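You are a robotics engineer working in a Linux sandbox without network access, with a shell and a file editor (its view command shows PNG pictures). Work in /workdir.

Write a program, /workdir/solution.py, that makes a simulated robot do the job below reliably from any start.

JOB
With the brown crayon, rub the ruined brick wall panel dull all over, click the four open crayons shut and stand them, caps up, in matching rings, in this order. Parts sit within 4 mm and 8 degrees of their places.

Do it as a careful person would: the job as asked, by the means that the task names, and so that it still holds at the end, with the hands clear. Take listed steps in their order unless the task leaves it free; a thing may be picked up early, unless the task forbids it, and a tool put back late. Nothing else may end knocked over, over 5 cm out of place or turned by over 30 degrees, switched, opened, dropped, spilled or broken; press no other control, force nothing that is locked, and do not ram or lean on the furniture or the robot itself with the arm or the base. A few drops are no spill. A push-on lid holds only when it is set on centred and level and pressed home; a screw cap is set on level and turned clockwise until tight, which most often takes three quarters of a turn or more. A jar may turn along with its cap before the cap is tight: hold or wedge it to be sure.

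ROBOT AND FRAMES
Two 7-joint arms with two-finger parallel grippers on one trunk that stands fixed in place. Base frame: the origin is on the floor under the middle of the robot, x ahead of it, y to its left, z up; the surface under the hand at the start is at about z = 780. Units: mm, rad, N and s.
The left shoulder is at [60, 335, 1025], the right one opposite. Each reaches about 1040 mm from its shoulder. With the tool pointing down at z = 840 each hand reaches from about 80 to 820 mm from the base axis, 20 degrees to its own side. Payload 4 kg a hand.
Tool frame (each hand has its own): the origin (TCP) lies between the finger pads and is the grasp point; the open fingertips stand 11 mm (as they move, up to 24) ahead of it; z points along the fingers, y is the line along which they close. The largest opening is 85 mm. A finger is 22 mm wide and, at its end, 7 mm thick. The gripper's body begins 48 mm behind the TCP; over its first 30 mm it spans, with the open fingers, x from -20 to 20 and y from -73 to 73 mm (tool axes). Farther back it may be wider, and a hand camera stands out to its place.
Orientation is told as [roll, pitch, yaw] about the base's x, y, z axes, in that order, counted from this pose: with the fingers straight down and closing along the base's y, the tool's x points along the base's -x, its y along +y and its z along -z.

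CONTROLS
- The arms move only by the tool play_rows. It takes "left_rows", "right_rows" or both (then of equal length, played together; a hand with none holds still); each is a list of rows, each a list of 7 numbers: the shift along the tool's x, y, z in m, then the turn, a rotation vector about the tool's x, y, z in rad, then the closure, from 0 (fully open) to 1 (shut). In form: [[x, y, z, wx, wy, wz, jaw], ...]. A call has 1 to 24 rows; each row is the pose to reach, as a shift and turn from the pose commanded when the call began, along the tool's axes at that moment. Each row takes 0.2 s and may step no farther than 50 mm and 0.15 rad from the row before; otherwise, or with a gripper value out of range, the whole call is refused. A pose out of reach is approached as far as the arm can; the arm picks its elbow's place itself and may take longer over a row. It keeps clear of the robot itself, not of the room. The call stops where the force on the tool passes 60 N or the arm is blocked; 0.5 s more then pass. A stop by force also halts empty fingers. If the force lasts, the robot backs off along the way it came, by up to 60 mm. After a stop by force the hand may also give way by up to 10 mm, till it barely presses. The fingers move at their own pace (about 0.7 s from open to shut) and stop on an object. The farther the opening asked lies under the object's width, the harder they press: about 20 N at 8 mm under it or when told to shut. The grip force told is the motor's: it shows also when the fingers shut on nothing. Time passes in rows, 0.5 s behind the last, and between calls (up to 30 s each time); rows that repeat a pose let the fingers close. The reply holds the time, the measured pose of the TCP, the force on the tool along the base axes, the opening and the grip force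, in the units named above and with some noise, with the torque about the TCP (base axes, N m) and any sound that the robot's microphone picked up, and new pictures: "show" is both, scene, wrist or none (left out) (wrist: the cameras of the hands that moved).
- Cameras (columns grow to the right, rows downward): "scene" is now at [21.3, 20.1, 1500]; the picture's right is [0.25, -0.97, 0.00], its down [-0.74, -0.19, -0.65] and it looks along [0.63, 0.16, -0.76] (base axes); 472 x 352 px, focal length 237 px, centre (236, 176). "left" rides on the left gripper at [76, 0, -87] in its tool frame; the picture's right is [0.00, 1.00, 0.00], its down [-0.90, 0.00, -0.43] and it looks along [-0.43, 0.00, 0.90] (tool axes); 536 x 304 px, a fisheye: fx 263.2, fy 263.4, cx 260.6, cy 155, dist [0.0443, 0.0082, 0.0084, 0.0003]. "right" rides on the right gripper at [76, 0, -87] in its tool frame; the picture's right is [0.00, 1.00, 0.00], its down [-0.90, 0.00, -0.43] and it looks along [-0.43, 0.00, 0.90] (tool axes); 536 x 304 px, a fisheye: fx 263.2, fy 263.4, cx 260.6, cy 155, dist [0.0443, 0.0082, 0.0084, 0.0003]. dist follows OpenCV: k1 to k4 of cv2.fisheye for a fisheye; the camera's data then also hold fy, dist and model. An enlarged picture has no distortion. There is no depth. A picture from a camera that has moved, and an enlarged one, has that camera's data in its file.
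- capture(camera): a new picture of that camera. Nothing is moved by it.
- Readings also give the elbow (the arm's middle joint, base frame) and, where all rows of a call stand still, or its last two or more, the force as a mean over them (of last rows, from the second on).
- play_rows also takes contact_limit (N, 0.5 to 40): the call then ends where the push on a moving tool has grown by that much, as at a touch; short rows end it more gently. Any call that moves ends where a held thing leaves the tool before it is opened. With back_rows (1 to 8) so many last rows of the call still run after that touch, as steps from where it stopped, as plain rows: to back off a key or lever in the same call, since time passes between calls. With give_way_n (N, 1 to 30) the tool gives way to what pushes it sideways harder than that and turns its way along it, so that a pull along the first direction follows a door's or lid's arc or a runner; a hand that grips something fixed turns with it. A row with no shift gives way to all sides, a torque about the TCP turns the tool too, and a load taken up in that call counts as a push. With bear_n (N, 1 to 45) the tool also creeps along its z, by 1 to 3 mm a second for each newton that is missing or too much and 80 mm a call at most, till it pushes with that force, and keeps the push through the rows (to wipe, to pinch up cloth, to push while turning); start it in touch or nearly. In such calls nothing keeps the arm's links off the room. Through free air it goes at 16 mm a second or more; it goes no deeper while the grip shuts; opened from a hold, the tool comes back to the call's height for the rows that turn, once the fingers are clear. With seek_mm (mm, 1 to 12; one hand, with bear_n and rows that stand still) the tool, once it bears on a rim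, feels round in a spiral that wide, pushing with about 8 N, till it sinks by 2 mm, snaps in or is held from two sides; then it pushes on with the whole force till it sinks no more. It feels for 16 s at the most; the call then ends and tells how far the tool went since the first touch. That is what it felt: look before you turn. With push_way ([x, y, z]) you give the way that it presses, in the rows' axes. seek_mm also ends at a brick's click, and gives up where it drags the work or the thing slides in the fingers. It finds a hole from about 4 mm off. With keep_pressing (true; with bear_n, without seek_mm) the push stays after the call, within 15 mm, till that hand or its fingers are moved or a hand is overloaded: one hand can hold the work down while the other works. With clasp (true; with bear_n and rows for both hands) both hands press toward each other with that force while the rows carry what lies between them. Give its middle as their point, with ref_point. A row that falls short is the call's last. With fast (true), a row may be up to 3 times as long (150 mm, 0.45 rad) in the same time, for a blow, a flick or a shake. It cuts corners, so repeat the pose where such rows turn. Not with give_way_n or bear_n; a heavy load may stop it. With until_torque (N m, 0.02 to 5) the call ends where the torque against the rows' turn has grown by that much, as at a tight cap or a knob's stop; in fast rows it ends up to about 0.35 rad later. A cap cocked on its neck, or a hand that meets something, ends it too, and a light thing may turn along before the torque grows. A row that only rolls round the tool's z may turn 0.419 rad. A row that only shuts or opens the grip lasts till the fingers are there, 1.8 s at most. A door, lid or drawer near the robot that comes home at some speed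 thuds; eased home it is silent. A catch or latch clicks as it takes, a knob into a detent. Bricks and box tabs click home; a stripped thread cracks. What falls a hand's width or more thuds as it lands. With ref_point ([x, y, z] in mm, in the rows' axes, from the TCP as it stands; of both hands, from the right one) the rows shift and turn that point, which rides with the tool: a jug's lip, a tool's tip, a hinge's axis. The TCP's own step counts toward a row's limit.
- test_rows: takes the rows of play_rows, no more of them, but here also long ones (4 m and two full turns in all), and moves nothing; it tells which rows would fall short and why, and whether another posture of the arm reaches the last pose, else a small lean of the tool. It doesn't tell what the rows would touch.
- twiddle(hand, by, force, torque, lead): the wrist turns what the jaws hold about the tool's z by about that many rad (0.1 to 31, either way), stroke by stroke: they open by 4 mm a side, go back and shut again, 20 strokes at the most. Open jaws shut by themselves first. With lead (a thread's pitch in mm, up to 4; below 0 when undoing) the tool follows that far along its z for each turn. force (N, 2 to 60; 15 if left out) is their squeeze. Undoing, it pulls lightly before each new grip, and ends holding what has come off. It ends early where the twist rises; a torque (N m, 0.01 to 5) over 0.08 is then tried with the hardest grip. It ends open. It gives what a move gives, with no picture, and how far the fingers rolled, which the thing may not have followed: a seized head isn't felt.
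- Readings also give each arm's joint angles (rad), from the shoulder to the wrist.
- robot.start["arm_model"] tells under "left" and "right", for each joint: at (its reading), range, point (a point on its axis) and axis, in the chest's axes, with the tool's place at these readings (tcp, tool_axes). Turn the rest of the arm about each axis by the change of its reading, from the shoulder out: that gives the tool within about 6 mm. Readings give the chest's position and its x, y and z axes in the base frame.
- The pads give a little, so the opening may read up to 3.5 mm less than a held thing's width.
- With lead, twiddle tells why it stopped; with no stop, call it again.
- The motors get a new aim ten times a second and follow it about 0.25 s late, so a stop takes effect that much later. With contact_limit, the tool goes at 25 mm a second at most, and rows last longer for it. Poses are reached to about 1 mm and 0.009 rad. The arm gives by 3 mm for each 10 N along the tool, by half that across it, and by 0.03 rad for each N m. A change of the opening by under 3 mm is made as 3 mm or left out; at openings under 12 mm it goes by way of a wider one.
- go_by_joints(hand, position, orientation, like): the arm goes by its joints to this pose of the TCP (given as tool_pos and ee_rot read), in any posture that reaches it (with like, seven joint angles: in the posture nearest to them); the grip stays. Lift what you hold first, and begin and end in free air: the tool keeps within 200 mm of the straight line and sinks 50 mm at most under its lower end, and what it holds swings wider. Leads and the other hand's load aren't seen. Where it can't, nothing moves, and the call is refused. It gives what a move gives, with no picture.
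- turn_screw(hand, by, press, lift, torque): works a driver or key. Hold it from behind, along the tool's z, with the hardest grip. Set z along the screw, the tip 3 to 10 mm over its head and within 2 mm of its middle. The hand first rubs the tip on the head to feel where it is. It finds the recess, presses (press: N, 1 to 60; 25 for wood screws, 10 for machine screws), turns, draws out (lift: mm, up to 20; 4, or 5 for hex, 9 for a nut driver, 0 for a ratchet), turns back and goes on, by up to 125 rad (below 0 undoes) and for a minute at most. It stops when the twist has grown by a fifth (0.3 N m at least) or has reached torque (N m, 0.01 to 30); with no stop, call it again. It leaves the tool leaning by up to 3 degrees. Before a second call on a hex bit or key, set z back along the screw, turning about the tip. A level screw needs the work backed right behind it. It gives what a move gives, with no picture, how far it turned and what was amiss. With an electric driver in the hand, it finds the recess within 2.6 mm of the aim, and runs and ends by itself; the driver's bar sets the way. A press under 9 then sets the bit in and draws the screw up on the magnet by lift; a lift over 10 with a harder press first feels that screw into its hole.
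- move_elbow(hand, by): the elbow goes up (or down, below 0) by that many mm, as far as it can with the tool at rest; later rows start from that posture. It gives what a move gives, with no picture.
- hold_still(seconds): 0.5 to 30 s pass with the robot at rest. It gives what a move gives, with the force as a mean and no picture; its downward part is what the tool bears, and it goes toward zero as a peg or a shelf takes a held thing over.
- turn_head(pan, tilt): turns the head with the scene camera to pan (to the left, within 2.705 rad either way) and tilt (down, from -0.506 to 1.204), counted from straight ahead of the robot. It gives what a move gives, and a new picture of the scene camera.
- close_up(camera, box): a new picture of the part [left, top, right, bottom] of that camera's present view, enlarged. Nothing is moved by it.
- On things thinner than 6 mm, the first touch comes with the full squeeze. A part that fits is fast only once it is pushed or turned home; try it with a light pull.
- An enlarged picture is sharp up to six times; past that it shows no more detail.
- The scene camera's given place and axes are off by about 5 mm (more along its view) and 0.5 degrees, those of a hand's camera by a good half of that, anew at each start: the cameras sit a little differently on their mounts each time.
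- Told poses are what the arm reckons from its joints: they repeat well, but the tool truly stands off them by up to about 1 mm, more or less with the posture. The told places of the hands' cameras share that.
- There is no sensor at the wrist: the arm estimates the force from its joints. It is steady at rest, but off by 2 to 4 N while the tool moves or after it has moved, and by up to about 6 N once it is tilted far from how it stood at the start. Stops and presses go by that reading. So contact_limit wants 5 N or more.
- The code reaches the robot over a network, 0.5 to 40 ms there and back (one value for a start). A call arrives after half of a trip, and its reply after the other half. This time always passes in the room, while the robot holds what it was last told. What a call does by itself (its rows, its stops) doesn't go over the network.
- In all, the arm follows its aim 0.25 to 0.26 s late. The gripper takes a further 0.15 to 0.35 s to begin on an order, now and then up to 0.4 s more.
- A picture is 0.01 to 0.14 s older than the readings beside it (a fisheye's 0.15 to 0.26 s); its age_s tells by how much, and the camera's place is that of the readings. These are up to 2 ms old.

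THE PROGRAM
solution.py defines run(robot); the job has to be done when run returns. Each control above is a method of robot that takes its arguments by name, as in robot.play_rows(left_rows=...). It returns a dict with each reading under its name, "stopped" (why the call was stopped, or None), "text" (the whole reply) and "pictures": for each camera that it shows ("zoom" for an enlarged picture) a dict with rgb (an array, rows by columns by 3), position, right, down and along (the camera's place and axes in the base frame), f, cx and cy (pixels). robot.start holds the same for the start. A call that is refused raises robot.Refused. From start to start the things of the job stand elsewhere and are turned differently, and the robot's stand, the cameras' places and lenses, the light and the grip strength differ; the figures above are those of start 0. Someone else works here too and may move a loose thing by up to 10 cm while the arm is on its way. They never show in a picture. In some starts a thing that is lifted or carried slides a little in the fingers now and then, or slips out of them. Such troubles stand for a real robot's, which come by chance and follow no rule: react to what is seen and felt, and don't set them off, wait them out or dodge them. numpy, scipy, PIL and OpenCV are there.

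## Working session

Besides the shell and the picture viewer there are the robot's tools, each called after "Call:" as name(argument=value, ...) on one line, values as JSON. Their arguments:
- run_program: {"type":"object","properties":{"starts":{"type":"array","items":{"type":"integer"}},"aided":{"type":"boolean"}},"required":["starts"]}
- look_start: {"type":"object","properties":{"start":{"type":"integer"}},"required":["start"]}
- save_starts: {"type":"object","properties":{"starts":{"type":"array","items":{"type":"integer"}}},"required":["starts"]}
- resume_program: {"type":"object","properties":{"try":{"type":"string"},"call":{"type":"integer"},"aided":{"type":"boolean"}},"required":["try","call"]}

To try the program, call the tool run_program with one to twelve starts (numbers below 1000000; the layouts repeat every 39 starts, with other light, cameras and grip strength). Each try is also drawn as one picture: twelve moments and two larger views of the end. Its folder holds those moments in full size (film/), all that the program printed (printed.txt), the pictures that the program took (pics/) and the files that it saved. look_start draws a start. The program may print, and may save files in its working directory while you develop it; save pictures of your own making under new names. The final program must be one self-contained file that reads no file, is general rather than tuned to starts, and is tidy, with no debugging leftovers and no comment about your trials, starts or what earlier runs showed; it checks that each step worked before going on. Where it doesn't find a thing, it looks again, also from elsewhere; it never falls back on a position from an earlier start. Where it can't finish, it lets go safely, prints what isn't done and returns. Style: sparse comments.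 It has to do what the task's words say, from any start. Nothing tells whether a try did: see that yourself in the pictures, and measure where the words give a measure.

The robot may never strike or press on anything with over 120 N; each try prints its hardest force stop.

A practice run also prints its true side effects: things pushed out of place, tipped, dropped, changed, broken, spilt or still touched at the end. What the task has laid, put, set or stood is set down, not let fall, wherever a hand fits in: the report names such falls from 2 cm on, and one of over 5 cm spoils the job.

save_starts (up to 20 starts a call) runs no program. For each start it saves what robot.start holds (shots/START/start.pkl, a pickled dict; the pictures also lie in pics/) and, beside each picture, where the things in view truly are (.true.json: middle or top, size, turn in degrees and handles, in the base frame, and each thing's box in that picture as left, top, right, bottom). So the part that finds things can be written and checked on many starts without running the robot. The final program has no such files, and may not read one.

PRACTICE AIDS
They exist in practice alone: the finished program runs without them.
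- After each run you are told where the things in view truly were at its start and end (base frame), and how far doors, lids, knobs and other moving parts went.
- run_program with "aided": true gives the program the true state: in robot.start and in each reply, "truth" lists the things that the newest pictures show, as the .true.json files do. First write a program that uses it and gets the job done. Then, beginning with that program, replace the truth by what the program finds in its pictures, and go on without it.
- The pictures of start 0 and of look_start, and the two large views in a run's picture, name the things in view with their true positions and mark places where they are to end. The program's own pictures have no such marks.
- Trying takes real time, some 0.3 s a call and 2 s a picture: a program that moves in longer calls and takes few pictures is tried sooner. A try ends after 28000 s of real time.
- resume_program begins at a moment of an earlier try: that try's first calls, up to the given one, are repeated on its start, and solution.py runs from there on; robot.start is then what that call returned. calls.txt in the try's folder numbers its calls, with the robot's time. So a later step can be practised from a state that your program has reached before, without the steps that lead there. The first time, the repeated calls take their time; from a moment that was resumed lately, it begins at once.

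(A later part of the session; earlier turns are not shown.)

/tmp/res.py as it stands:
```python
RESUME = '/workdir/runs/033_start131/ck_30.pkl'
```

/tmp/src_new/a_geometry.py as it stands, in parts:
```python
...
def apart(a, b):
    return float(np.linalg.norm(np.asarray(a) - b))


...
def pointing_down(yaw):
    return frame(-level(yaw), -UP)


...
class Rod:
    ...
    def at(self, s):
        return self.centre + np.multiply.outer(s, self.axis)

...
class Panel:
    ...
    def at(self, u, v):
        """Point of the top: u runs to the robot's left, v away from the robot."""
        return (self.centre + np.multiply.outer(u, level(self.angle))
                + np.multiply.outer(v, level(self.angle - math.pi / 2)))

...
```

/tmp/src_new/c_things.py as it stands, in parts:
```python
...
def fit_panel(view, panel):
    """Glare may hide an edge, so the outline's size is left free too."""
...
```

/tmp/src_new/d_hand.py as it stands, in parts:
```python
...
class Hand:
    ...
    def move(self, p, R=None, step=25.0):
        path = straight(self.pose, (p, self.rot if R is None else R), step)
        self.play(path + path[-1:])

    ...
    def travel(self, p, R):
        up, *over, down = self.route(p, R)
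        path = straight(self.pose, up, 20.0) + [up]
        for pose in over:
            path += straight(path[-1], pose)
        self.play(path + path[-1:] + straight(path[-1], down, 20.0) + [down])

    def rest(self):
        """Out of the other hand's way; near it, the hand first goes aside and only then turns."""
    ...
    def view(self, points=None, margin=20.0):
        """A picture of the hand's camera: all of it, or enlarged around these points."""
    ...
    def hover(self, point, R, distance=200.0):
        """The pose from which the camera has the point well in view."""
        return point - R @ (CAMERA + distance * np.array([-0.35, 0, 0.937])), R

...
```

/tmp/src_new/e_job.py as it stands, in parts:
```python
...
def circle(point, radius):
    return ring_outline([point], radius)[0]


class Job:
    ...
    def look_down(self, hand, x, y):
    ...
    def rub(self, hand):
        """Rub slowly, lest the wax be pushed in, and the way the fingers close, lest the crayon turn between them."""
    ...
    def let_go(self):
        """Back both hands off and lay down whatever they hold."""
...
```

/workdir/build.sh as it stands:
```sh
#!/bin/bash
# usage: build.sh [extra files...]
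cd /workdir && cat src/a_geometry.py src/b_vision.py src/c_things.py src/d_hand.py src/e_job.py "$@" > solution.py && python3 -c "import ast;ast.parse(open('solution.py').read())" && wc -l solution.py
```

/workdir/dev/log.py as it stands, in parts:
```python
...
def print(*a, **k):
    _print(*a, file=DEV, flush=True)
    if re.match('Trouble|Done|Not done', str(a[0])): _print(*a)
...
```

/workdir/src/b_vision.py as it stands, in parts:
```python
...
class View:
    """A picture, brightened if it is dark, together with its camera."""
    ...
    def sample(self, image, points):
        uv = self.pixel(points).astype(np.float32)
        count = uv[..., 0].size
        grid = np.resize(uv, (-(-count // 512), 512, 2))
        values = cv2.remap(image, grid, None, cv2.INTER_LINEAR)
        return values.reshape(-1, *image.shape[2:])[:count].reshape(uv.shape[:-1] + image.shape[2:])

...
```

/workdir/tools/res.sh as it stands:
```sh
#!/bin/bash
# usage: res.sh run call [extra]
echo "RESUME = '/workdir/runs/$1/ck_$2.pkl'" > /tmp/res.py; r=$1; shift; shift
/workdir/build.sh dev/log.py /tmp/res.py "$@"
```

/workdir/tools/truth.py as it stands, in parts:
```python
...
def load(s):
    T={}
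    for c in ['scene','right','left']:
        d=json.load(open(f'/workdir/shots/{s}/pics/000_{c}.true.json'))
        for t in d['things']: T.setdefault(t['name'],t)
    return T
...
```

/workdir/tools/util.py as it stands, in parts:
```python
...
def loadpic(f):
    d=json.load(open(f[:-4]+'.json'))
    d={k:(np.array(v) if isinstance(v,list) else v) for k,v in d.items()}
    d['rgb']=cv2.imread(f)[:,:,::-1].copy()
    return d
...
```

View /workdir/view/a.png

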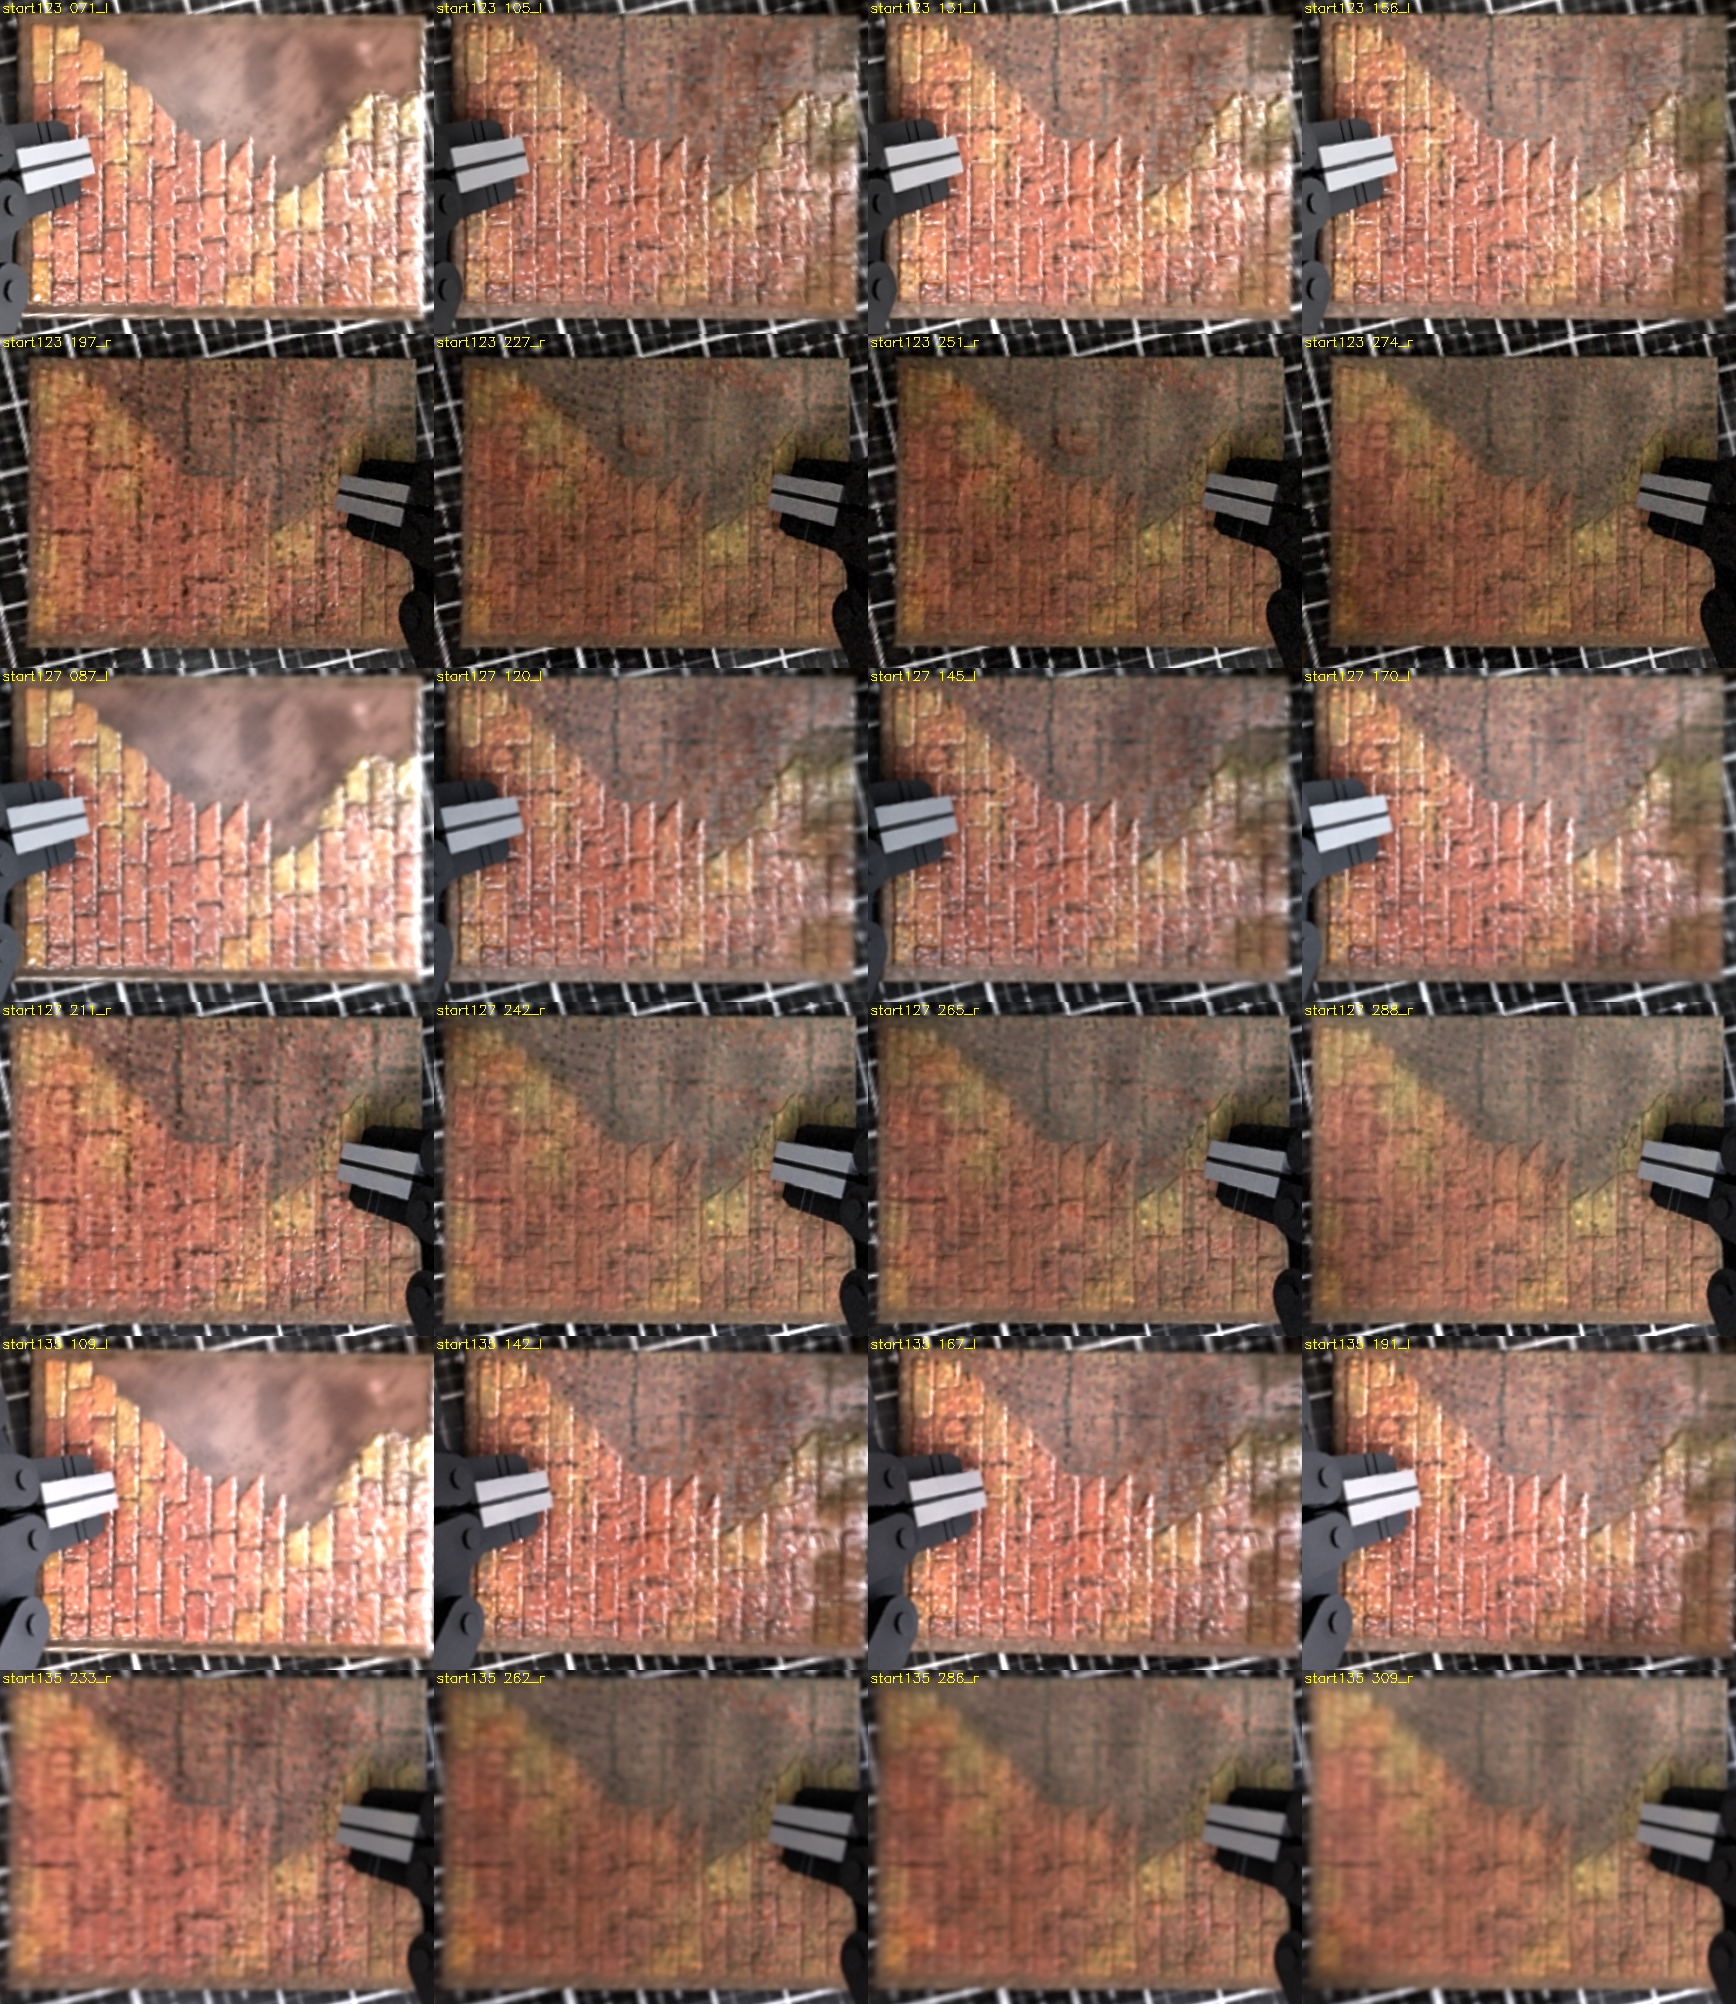

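```bash
cd /workdir; grep -n "==" runs/033_start135/dev.txt | head -12; cat > /tmp/x.py <<'E'

def tweak(job):
    def shot(tag):
        P = job.places['panel']
        job.look_down(job.right, P.centre[0] + 0, P.centre[1] - 60)
        job.right.travel(*job.right.hover(P.centre, pointing_down(-1.0), 230))
        job.right.move(job.right.pos)
        v = job.right.view(circle(P.centre, 85), 0)
        P = fit_panel(v, P)[1]
        u, w = np.meshgrid(np.arange(78, -78, -0.25), np.arange(60, -60, -0.25))
        cv2.imwrite(f'rect_{tag}.png', np.uint8(np.clip(v.sample(v.rgb, P.at(u, w)), 0, 1) * 255)[:, :, ::-1])
    job.let_go()
    shot('a')
    for hand in (job.right, job.left):
        job.strokes[hand] = 0
        job.rub(hand)
    shot('b')
    raise SystemExit('enough')
E
```

```text
15:[36 82s] == rub right
22:[54 115s] == lay right
50:[159 365s] == lay right
53:[170 386s] == rub left
78:[267 628s] == lay left
81:[278 649s] == cap brown
101:[335 728s] == lay left
104:[347 751s] == cap yellow
114:[367 778s] == lay right
134:[427 863s] == lay left
137:[439 884s] == cap green
143:[453 900s] == lay right
```

```bash
cd /workdir; tools/res.sh 033_start135 278 /tmp/x.py
```

```text
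1762 solution.py
```

Call:
resume_program(try="033_start135", call=278, aided=true)

```text
start 135: the program ran to its end; ended at 662 s after 4 calls; force stops 0; side effects: none; picture: runs/036_start135/film.png
truly, at the start (base frame, mm): brown crayon middle [579.0, -154.0, 794.0], turned -128.0 degrees; ruined brick wall panel middle [713.0, -95.0, 790.0], turned -104.0 degrees; crayon stand middle [710.0, 145.0, 810.0], turned -90.0 degrees; red crayon middle [605.0, 115.0, 794.0], turned 0.0 degrees; green crayon middle [550.0, 115.0, 794.0], turned 0.0 degrees; yellow crayon middle [825.0, -220.0, 794.0], turned 0.0 degrees; red crayon cap middle [680.0, 40.0, 794.0], turned 90.0 degrees; brown crayon cap middle [680.0, -240.0, 806.0], turned -90.0 degrees; green crayon cap middle [565.0, -10.0, 794.0], turned 90.0 degrees; yellow crayon cap middle [750.0, -210.0, 794.0], turned 90.0 degrees; green crayon twist knob middle [550.0, 167.0, 794.0], turned to 630.0 degrees (shut 0.0, open 1260.0); green crayon stick middle [550.0, 76.0, 794.0], slid to 14.0 (shut 0.0, open 28.0); red crayon twist knob middle [605.0, 167.0, 794.0], turned to 630.0 degrees (shut 0.0, open 1260.0); red crayon stick middle [605.0, 76.0, 794.0], slid to 14.0 (shut 0.0, open 28.0); glazed brick panel middle [575.0, 280.0, 782.0], turned -85.0 degrees; brown crayon twist knob middle [547.0, -194.0, 794.0], turned to 1260.0 degrees (shut 0.0, open 1260.0)
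truly, at the end (base frame, mm): brown crayon middle [370.0, 50.0, 787.0], turned 0.0 degrees; ruined brick wall panel middle [714.0, -96.0, 790.0], turned -104.0 degrees; crayon stand middle [710.0, 145.0, 810.0], turned -90.0 degrees; red crayon middle [605.0, 115.0, 794.0], turned 0.0 degrees; green crayon middle [550.0, 115.0, 794.0], turned 0.0 degrees; yellow crayon middle [825.0, -220.0, 794.0], turned 0.0 degrees; red crayon cap middle [680.0, 40.0, 794.0], turned 90.0 degrees; brown crayon cap middle [680.0, -240.0, 806.0], turned -90.0 degrees; green crayon cap middle [565.0, -10.0, 794.0], turned 90.0 degrees; yellow crayon cap middle [750.0, -210.0, 794.0], turned 90.0 degrees; glazed brick panel middle [575.0, 280.0, 782.0], turned -85.0 degrees; blank grey board middle [565.0, 430.0, 781.0], turned -93.0 degrees; green crayon twist knob middle [550.0, 167.0, 794.0], turned to 630.0 degrees (shut 0.0, open 1260.0); yellow crayon twist knob middle [825.0, -168.0, 794.0], turned to 630.0 degrees (shut 0.0, open 1260.0); glass craft mat middle [696.0, -50.0, 783.0], turned -90.0 degrees; yellow crayon stick middle [825.0, -259.0, 794.0], slid to 14.0 (shut 0.0, open 28.0)
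truly, parts that move: green crayon twist knob turns from 0 (shut) to 1260 (open) degrees: 630 at the start, 630 to 630 on the way, 630 at the end; green crayon stick slides from 0 (shut) to 28 (open) mm: 14 at the start, 14 to 14 on the way, 14 at the end; red crayon twist knob turns from 0 (shut) to 1260 (open) degrees: 630 at the start, 630 to 630 on the way, 630 at the end; red crayon stick slides from 0 (shut) to 28 (open) mm: 14 at the start, 14 to 14 on the way, 14 at the end; brown crayon twist knob turns from 0 (shut) to 1260 (open) degrees: 1260 at the start, 1239.8 to 1260 on the way, 1239.8 at the end; brown crayon stick slides from 0 (shut) to 28 (open) mm: 28 at the start, 27.5 to 28 on the way, 27.6 at the end; yellow crayon twist knob turns from 0 (shut) to 1260 (open) degrees: 630 at the start, 630 to 630 on the way, 630 at the end; yellow crayon stick slides from 0 (shut) to 28 (open) mm: 14 at the start, 14 to 14 on the way, 14 at the end
Traceback (most recent call last):
  File "solution.py", line 859, in travel
    self.play(path + path[-1:] + straight(path[-1], down, 20.0) + [down])
    ~~~~~~~~~^^^^^^^^^^^^^^^^^^^^^^^^^^^^^^^^^^^^^^^^^^^^^^^^^^^^^^^^^^^^
  File "solution.py", line 1599, in play
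    try: return _play(self, poses, **k)
                ~~~~~^^^^^^^^^^^^^^^^^^
  File "solution.py", line 746, in play
    raise Trouble(f'the {self.name} hand did not get there: {reply["stopped"] or "it fell short"}')
<run_path>.Trouble: the right hand did not get there: it fell short
```

```bash
cd /workdir; cat runs/036_start135/dev.txt | grep -E "skews|Trouble|stays|bear" | cut -c1-200; python3 - <<'E'
import cv2,numpy as np
a,b=(cv2.imread(f'/workdir/runs/036_start135/rect_{t}.png').astype(np.float32) for t in 'ab')
def red(x):
    x=cv2.GaussianBlur(x,(0,0),5); return np.log(x[...,2]/x[...,1])
d=red(a)-red(b)
D=np.dstack([np.clip(128+d*1500,0,255)]*3)
cv2.imwrite('/workdir/view/a.png',np.hstack([a,b,D]))
E
cat /tmp/ev_new2.txt
```

```text
836 387.72013092041016[ WARN:0@0.011] global loadsave.cpp:275 findDecoder imread_('/workdir/runs/036_start135/rect_a.png'): can't open/read file: check file path/integrity
Traceback (most recent call last):
  File "<stdin>", line 2, in <module>
  File "<stdin>", line 2, in <genexpr>
AttributeError: 'NoneType' object has no attribute 'astype'
```

View /workdir/view/a.png

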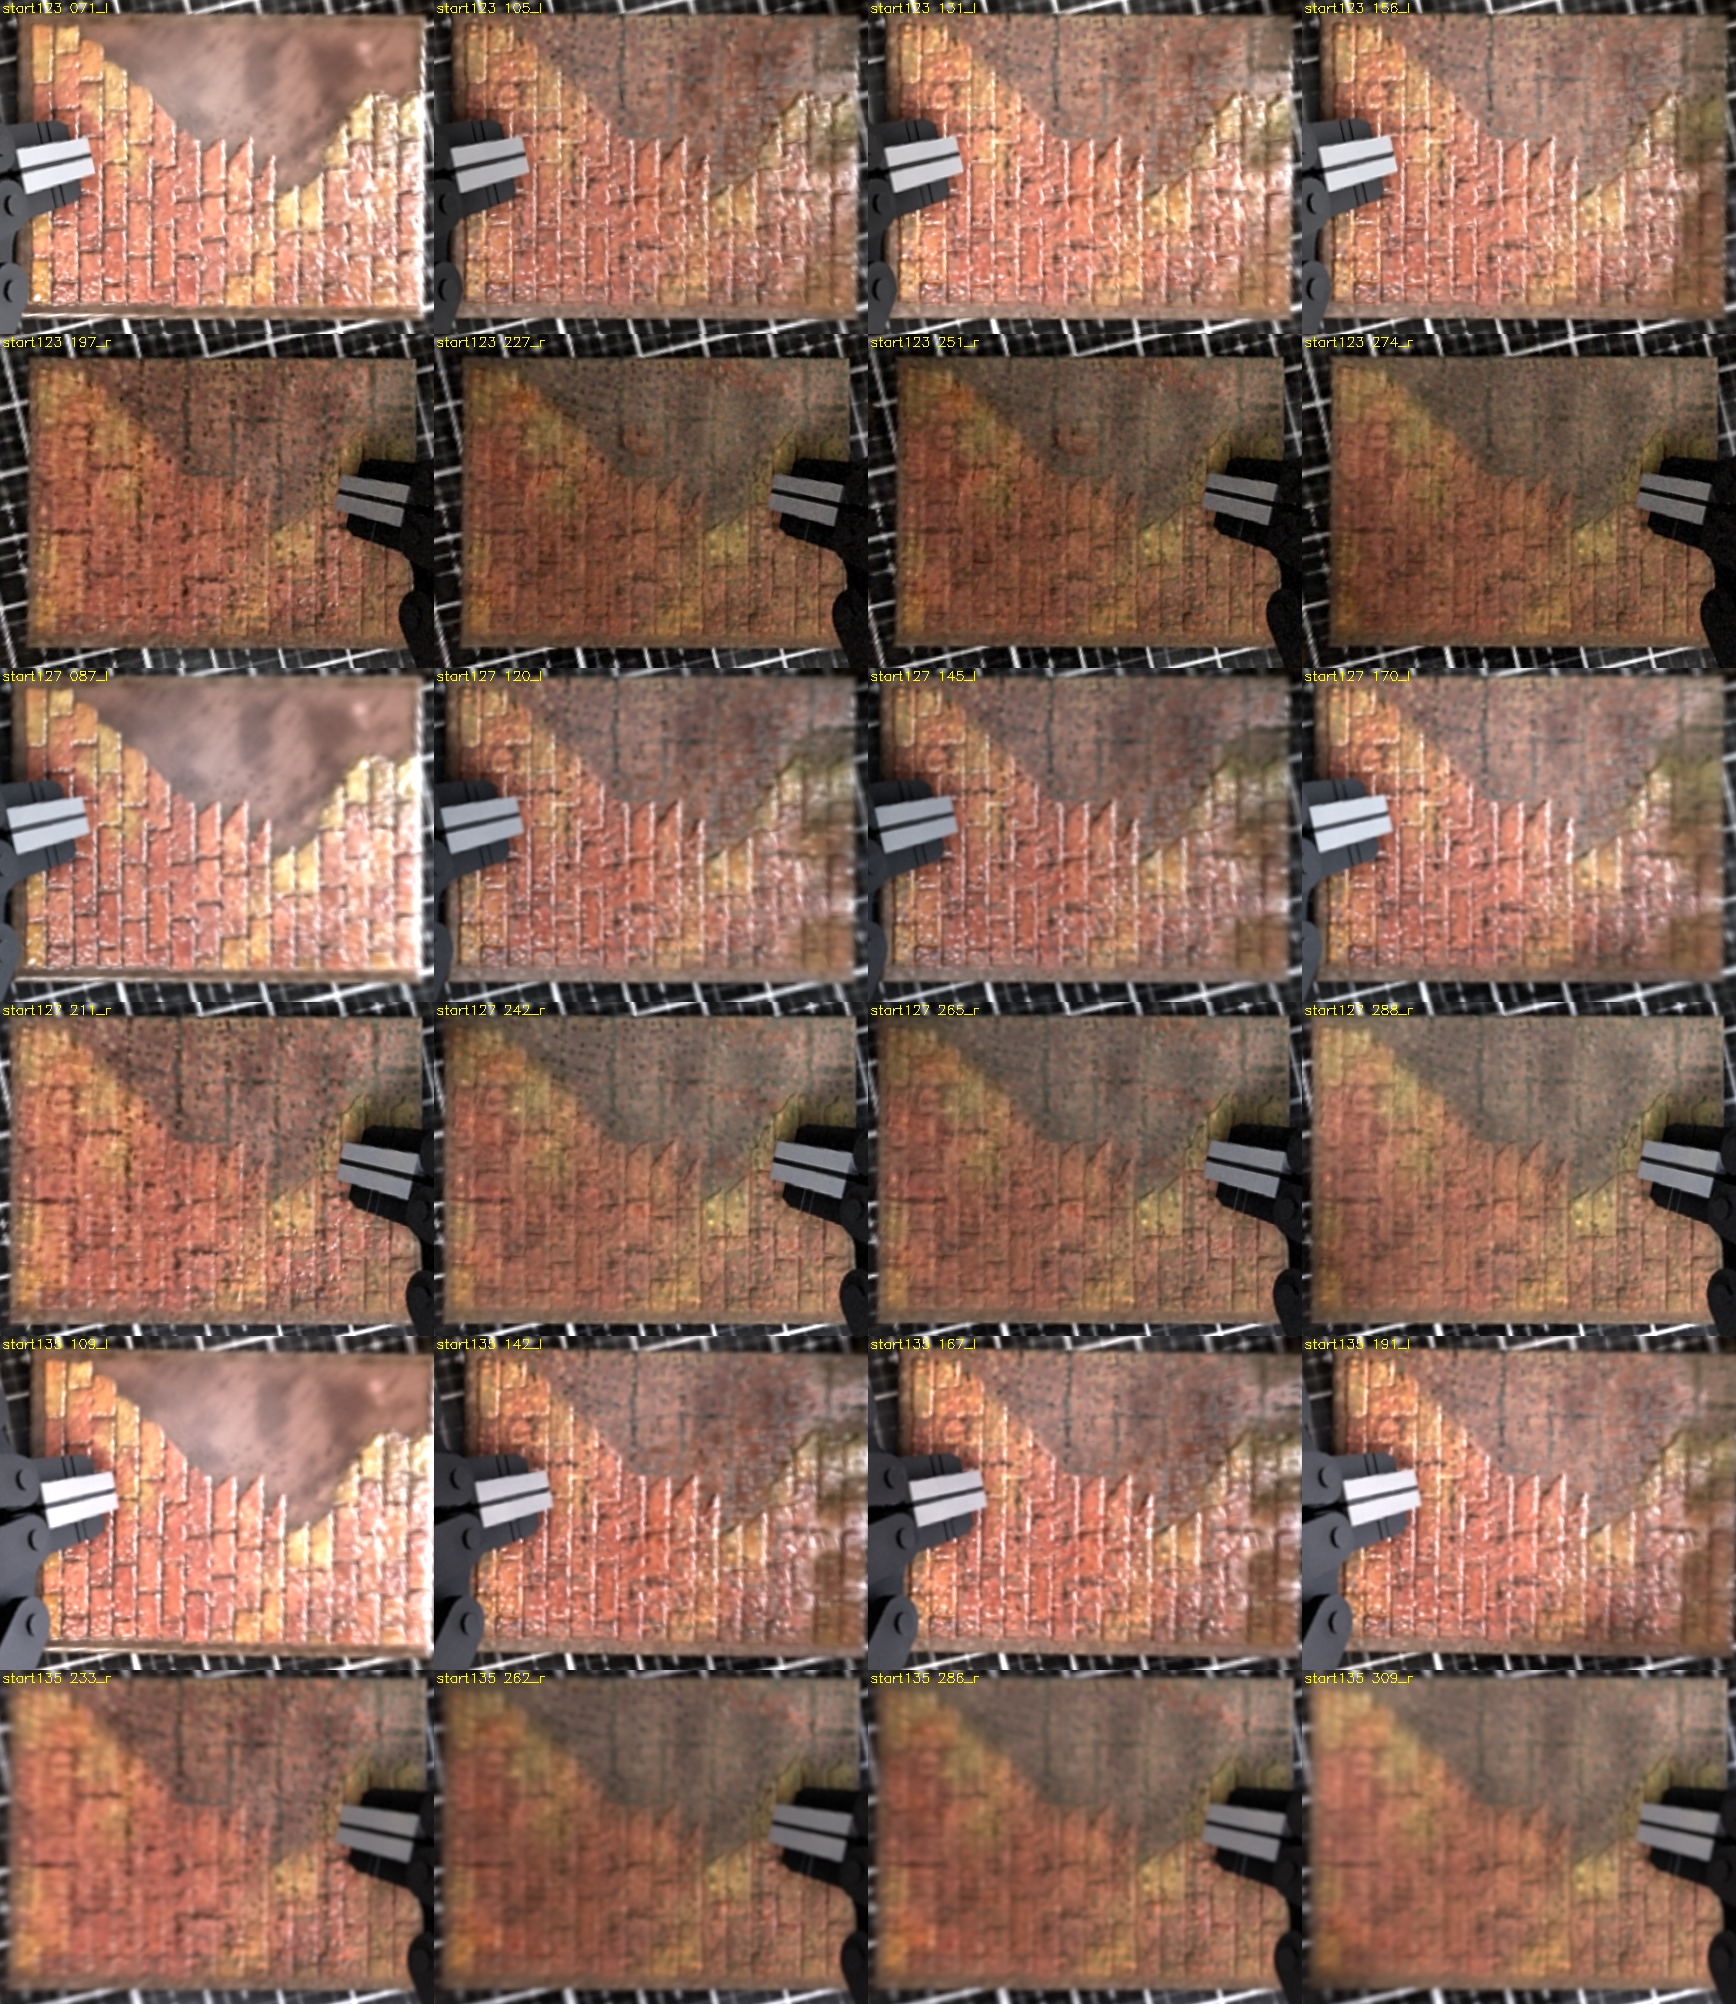

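```bash
cd /workdir; python3 tools/evcmp.py new new2 | grep -E "^\(|brown cap|130|open in \[0.[5-9]" | head -40; cat > /tmp/x.py <<'E'

def tweak(job):
    def shot(tag):
        P = job.places['panel']
        job.left.rest()
        job.right.jaw = 0.0
        job.right.travel(np.array([P.centre[0] - 20, P.centre[1] - 40, 960.0]), pointing_down(-0.2))
        job.right.move(job.right.pos)
        v = job.right.view(circle(P.centre, 85), 0)
        P = fit_panel(v, P)[1]
        u, w = np.meshgrid(np.arange(78, -78, -0.25), np.arange(60, -60, -0.25))
        cv2.imwrite(f'rect_{tag}.png', np.uint8(np.clip(v.sample(v.rgb, P.at(u, w)), 0, 1) * 255)[:, :, ::-1])
    job.let_go()
    shot('a')
    for hand in (job.right, job.left):
        job.strokes[hand] = 0
        job.rub(hand)
        shot('b' if hand is job.right else 'c')
    raise SystemExit('enough')
E
tools/res.sh 033_start135 278 /tmp/x.py
```

```text
032_start110 771_zoom red open in [0.62 0.17] [0.5  0.31]
032_start111 734_zoom yellow open in [0.52 0.2 ] [0.51 0.26]
032_start112 033_zoom brown cap out [0.   0.56] [0.   0.56]
032_start113 749_zoom yellow open in [0.54 0.29] [0.52 0.19]
032_start114 181_zoom brown open in [0.81 0.21] [0.51 0.38]
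032_start116 031_zoom brown cap out [0.   0.56] [0.   0.56]
032_start117 029_zoom brown cap in [0.   0.84] [0.   0.84]
032_start117 760_zoom yellow open in [0.57 0.22] [0.54 0.33]
032_start118 714_zoom yellow open in [0.52 0.22] [0.48 0.33]
032_start118 755_zoom red open in [0.57 0.19] [0.54 0.18]
032_start119 031_zoom brown cap out [0.   0.73] [0.   0.73]
032_start120 792_zoom yellow open in [0.55 0.2 ] [0.53 0.23]
032_start121 041_zoom brown cap out [0.   0.58] [0.   0.58]
033_start114 733_zoom green open in [0.56 0.19] [0.55 0.26]
033_start119 043_zoom brown cap in [0.87 0.84] [0.87 0.84]
033_start119 776_zoom yellow open in [0.56 0.2 ] [0.53 0.27]
033_start119 810_zoom red open in [0.57 0.2 ] [0.54 0.21]
033_start122 026_zoom brown cap out [0.   0.57] [0.   0.57]
033_start122 722_zoom green open in [0.5  0.32] [0.55 0.31]
033_start123 915_zoom yellow open in [0.57 0.21] [0.54 0.26]
033_start125 031_zoom brown cap in [0.57 0.78] [0.57 0.78]
033_start125 304_zoom brown cap in [0.55 0.  ] [0.55 0.  ]
033_start125 704_zoom green open in [0.62 0.23] [0.55 0.32]
033_start127 045_zoom brown cap in [0.92 0.84] [0.92 0.84]
033_start127 799_zoom red open in [0.51 0.22] [0.49 0.53]
033_start129 031_zoom brown cap out [0.   0.55] [0.   0.55]
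033_start130 195_zoom brown open in [0.53 0.41] [0.58 0.43]
033_start130 202_zoom brown open in [0.54 0.63] [0.55 0.63]
033_start130 215_zoom brown open in [0.54 0.44] [0.63 0.  ]
033_start130 284_zoom brown open in [0.52 0.4 ] [0.62 0.41]
033_start135 726_zoom green open in [0.57 0.21] [0.55 0.33]
('find', 'brown', 'cap') 73 mean [0.85 0.85 0.63 0.63] min [ 0.    0.   -0.84 -0.84]
('find', 'brown', 'open') 177 mean [0.81 0.84 0.53 0.53] min [ 0.    0.   -0.79 -0.81]
('find', 'brown', 'shut') 20 mean [0.77 0.82 0.58 0.58] min [0.72 0.77 0.52 0.52]
('find', 'green', 'cap') 80 mean [0.95 0.95 0.61 0.61] min [0. 0. 0. 0.]
('find', 'green', 'open') 69 mean [0.78 0.81 0.55 0.51] min [ 0.43  0.49 -0.07  0.02]
('find', 'green', 'shut') 20 mean [0.78 0.82 0.58 0.56] min [0.72 0.77 0.54 0.49]
('find', 'red', 'cap') 71 mean [0.96 0.96 0.61 0.61] min [0.84 0.84 0.39 0.39]
('find', 'red', 'open') 65 mean [0.78 0.8  0.53 0.47] min [ 0.42  0.49 -0.13 -0.05]
('find', 'red', 'shut') 20 mean [0.81 0.85 0.62 0.62] min [0.78 0.82 0.56 0.55]
1763 solution.py
```

Call:
resume_program(try="033_start135", call=278, aided=true)

```text
start 135: the program ran to its end; ended at 1203 s after 227 calls; force stops 0; side effects: none; picture: runs/037_start135/film.png
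truly, at the start (base frame, mm): brown crayon middle [579.0, -154.0, 794.0], turned -128.0 degrees; ruined brick wall panel middle [713.0, -95.0, 790.0], turned -104.0 degrees; crayon stand middle [710.0, 145.0, 810.0], turned -90.0 degrees; red crayon middle [605.0, 115.0, 794.0], turned 0.0 degrees; green crayon middle [550.0, 115.0, 794.0], turned 0.0 degrees; yellow crayon middle [825.0, -220.0, 794.0], turned 0.0 degrees; red crayon cap middle [680.0, 40.0, 794.0], turned 90.0 degrees; brown crayon cap middle [680.0, -240.0, 806.0], turned -90.0 degrees; green crayon cap middle [565.0, -10.0, 794.0], turned 90.0 degrees; yellow crayon cap middle [750.0, -210.0, 794.0], turned 90.0 degrees; green crayon twist knob middle [550.0, 167.0, 794.0], turned to 630.0 degrees (shut 0.0, open 1260.0); green crayon stick middle [550.0, 76.0, 794.0], slid to 14.0 (shut 0.0, open 28.0); red crayon twist knob middle [605.0, 167.0, 794.0], turned to 630.0 degrees (shut 0.0, open 1260.0); red crayon stick middle [605.0, 76.0, 794.0], slid to 14.0 (shut 0.0, open 28.0); glazed brick panel middle [575.0, 280.0, 782.0], turned -85.0 degrees; brown crayon twist knob middle [547.0, -194.0, 794.0], turned to 1260.0 degrees (shut 0.0, open 1260.0)
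truly, at the end (base frame, mm): brown crayon middle [370.0, 50.0, 787.0], turned 0.0 degrees; ruined brick wall panel middle [715.0, -95.0, 790.0], turned -104.0 degrees; crayon stand middle [711.0, 145.0, 810.0], turned -90.0 degrees; red crayon middle [606.0, 115.0, 794.0], turned 0.0 degrees; green crayon middle [551.0, 115.0, 794.0], turned 0.0 degrees; yellow crayon middle [826.0, -220.0, 794.0], turned 0.0 degrees; red crayon cap middle [681.0, 40.0, 794.0], turned 90.0 degrees; brown crayon cap middle [681.0, -240.0, 806.0], turned -90.0 degrees; green crayon cap middle [566.0, -10.0, 794.0], turned 90.0 degrees; yellow crayon cap middle [751.0, -210.0, 794.0], turned 90.0 degrees; glass craft mat middle [696.0, -50.0, 783.0], turned -90.0 degrees; yellow crayon twist knob middle [826.0, -168.0, 794.0], turned to 630.0 degrees (shut 0.0, open 1260.0); practice brick panel middle [829.0, -30.0, 788.0], turned -93.0 degrees; yellow crayon stick middle [826.0, -259.0, 794.0], slid to 14.0 (shut 0.0, open 28.0); glazed brick panel middle [575.0, 280.0, 782.0], turned -85.0 degrees; blank grey board middle [565.0, 430.0, 781.0], turned -93.0 degrees
truly, parts that move: green crayon twist knob turns from 0 (shut) to 1260 (open) degrees: 630 at the start, 630 to 630 on the way, 630 at the end; green crayon stick slides from 0 (shut) to 28 (open) mm: 14 at the start, 14 to 14 on the way, 14 at the end; red crayon twist knob turns from 0 (shut) to 1260 (open) degrees: 630 at the start, 630 to 630 on the way, 630 at the end; red crayon stick slides from 0 (shut) to 28 (open) mm: 14 at the start, 14 to 14 on the way, 14 at the end; brown crayon twist knob turns from 0 (shut) to 1260 (open) degrees: 1260 at the start, 1220.7 to 1260 on the way, 1220.7 at the end; brown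 crayon stick slides from 0 (shut) to 28 (open) mm: 27.6 at the start, 27.1 to 27.6 on the way, 27.1 at the end; yellow crayon twist knob turns from 0 (shut) to 1260 (open) degrees: 630 at the start, 630 to 630 on the way, 630 at the end; yellow crayon stick slides from 0 (shut) to 28 (open) mm: 14 at the start, 14 to 14 on the way, 14 at the end
Traceback (most recent call last):
  File "solution.py", line 1738, in run
    tweak(JOB)
    ~~~~~^^^^^
  File "solution.py", line 1763, in tweak
    raise SystemExit('enough')
SystemExit: enough
```

```bash
cd /workdir; cat runs/037_start135/dev.txt | grep -E "skews|Trouble|stays" | cut -c1-200; python3 - <<'E'
import cv2,numpy as np
a,b,c=(cv2.imread(f'/workdir/runs/037_start135/rect_{t}.png').astype(np.float32) for t in 'abc')
def red(x):
    x=cv2.GaussianBlur(x,(0,0),5); return np.log(x[...,2]/x[...,1])
D=[np.dstack([np.clip(128+(red(p)-red(q))*1500,0,255)]*3) for p,q in ((a,b),(b,c),(a,c))]
cv2.imwrite('/workdir/view/a.png',np.vstack([np.hstack([a,b,c]),np.hstack(D)]))
E
```

```text
[307 700s] stays True [714.8 -96.6 793. ] 75.3 err [-0.2 -0.6]
[308 700s]   skews right 0.3 [[71.1, -7.5, 41.7, 21.8], [73.2, -7.5, 40.1, 9.1], [69.2, -7.5, 41.7, 34.0], [67.3, -7.5, 41.7, 38.5], [65.2, -7.5, 41.7, 19.2]]
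[334 771s] stays True [714.9 -96.6 793. ] 75.1 err [-0.1 -0.6]
[355 833s] stays True [715.  -96.7 793. ] 75.2 err [ 0.  -0.7]
[376 896s] stays True [715.4 -96.5 793. ] 75.5 err [ 0.4 -0.5]
[417 972s] stays True [713.5 -93.1 793. ] 76.2 err [-1.5  1.9]
[418 972s]   skews left 0.3 [[14.4, 11.1, 33.6, 21.7], [14.4, 24.1, 34.0, 9.2], [14.4, 4.5, 35.1, 33.9], [14.4, 1.0, 33.9, 35.5], [4.3, 0.6, 33.6, 36.6]]
[444 1042s] stays True [713.4 -92.7 793. ] 76.2 err [-1.6  2.3]
[465 1104s] stays True [713.4 -92.9 793. ] 76.2 err [-1.6  2.1]
[486 1166s] stays True [713.6 -92.7 793. ] 76.1 err [-1.4  2.3][ WARN:0@0.115] global loadsave.cpp:1063 imwrite_ Unsupported depth image for selected encoder is fallbacked to CV_8U.
```

View /workdir/view/a.png

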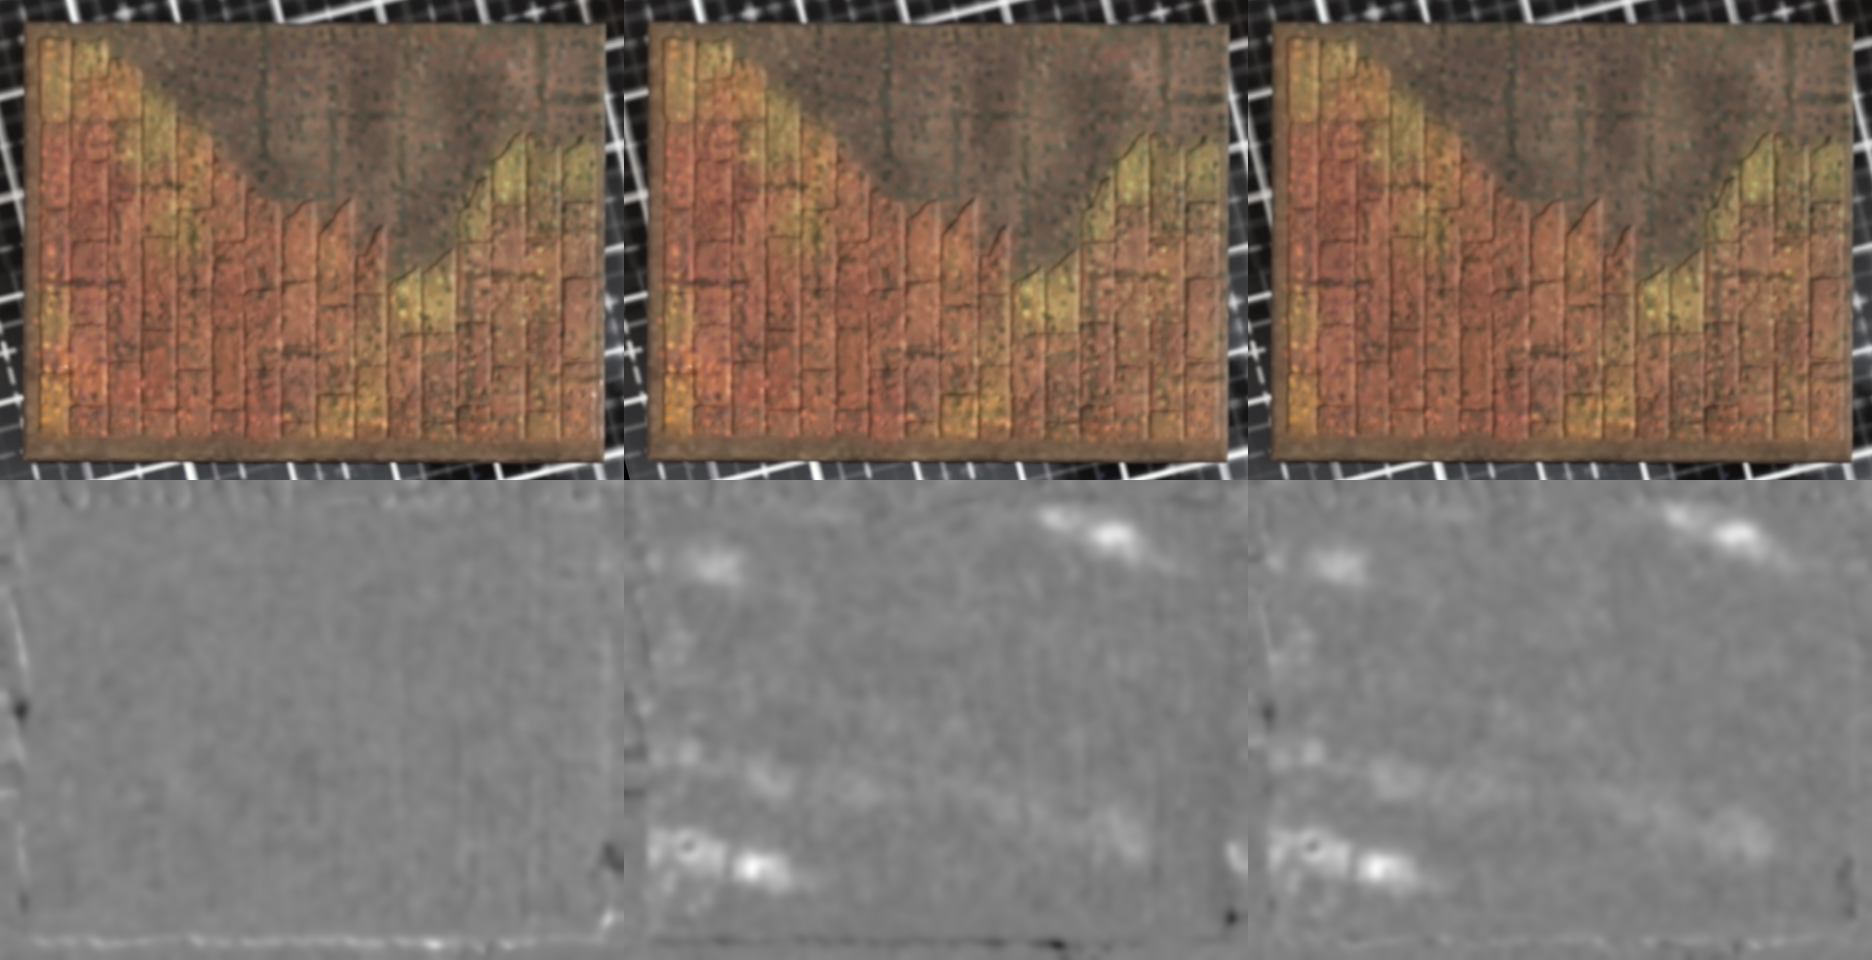

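```bash
cd /workdir; cat > tools/evd.py <<'E'
exec(open('/workdir/tools/evp.py').read().split('def cases')[0])
for run in sorted(glob.glob('/workdir/runs/03[23]_*')):
    t=open(run+'/dev.txt').read()
    num=lambda s: np.array([float(x) for x in s.split()])
    sh={m[0]:num(m[1]) for m in re.findall(r'calib (\w+) \[([^\]]*)\]',t)}
    st=re.findall(r'stays \w+ \[([^\]]*)\] (\S+)',t)
    if len(st)!=8: continue
    P=Panel(num(st[-1][0]),math.radians(float(st[-1][1])))
    line=run[-3:]
    for side,sg in (('left',-1),('right',1)):
        vs=[]
        for f in sorted(glob.glob(f'{run}/pics/*_{side}.png')):
            d=json.load(open(f[:-3]+'json'))
            if d['position'][2]<950 and apart(d['position'],P.centre)<230:
                d=loadpic(f); ax=np.array([d[q] for q in ('right','down','along')]); R=ax.T@np.array([[0,1,0],[-0.903,0,-0.431],[-0.431,0,0.903]])
                vs.append(View(d,R@sh[side]))
        if len(vs)!=4: continue
        u,v=np.meshgrid(sg*np.arange(5,68,1.0),np.arange(-48,49,1.0))
        M=[np.log(cv2.blur(V.sample(V.rgb,P.at(u,v)),(9,9))+0.02) for V in vs]
        ch=[m-m.mean(-1,keepdims=True) for m in M]
        line+=f' | {side} dRG '+str(np.array([np.median((c[...,0]-c[...,1])-(ch[0][...,0]-ch[0][...,1])) for c in ch[1:]]))+' dist '+str(np.array([np.median(np.linalg.norm(ch[a]-ch[b],axis=-1)) for a,b in ((0,3),(2,3))]).round(3))
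    print(line)
E
python3 tools/evd.py
```

```text
110 | left dRG [0.02 0.02 0.01] dist [0.05 0.03] | right dRG [-0.06 -0.05 -0.09] dist [0.07 0.04]
111 | left dRG [0.04 0.04 0.02] dist [0.03 0.03] | right dRG [-0.02 -0.02 -0.09] dist [0.07 0.05]
112 | left dRG [0.03 0.02 0.01] dist [0.03 0.03] | right dRG [-0.05 -0.06 -0.09] dist [0.07 0.02]
115 | left dRG [0.04 0.04 0.01] dist [0.04 0.04] | right dRG [-0.05 -0.04 -0.09] dist [0.07 0.04]
116 | left dRG [0.02 0.02 0.01] dist [0.04 0.03] | right dRG [-0.08 -0.08 -0.1 ] dist [0.08 0.01]
118 | left dRG [0.02 0.02 0.02] dist [0.04 0.02] | right dRG [-0.03 -0.03 -0.09] dist [0.07 0.04]
121 | left dRG [0.04 0.04 0.03] dist [0.05 0.02] | right dRG [-0.   -0.01 -0.05] dist [0.05 0.04]
114 | left dRG [0.02 0.02 0.01] dist [0.03 0.03] | right dRG [-0.07 -0.06 -0.09] dist [0.07 0.02]
119 | left dRG [0.03 0.03 0.02] dist [0.06 0.03] | right dRG [-0.04 -0.03 -0.07] dist [0.06 0.03]
122 | left dRG [0.01 0.01 0.01] dist [0.04 0.03] | right dRG [-0.03 -0.03 -0.08] dist [0.06 0.05]
123 | left dRG [0.04 0.03 0.02] dist [0.03 0.04] | right dRG [-0.05 -0.04 -0.07] dist [0.06 0.03]
125 | left dRG [0.03 0.03 0.02] dist [0.05 0.03] | right dRG [-0.03 -0.03 -0.06] dist [0.06 0.03]
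126 | left dRG [0.03 0.03 0.02] dist [0.05 0.03] | right dRG [-0.02 -0.02 -0.07] dist [0.05 0.04]
127 | left dRG [0.02 0.02 0.01] dist [0.03 0.03] | right dRG [-0.07 -0.07 -0.1 ] dist [0.08 0.02]
128 | left dRG [0.02 0.02 0.01] dist [0.04 0.02] | right dRG [-0.06 -0.06 -0.09] dist [0.07 0.04]
129 | left dRG [0.02 0.02 0.02] dist [0.04 0.03] | right dRG [-0.05 -0.05 -0.08] dist [0.06 0.02]
135 | left dRG [0.03 0.02 0.01] dist [0.03 0.02] | right dRG [-0.05 -0.06 -0.09] dist [0.07 0.02]
```

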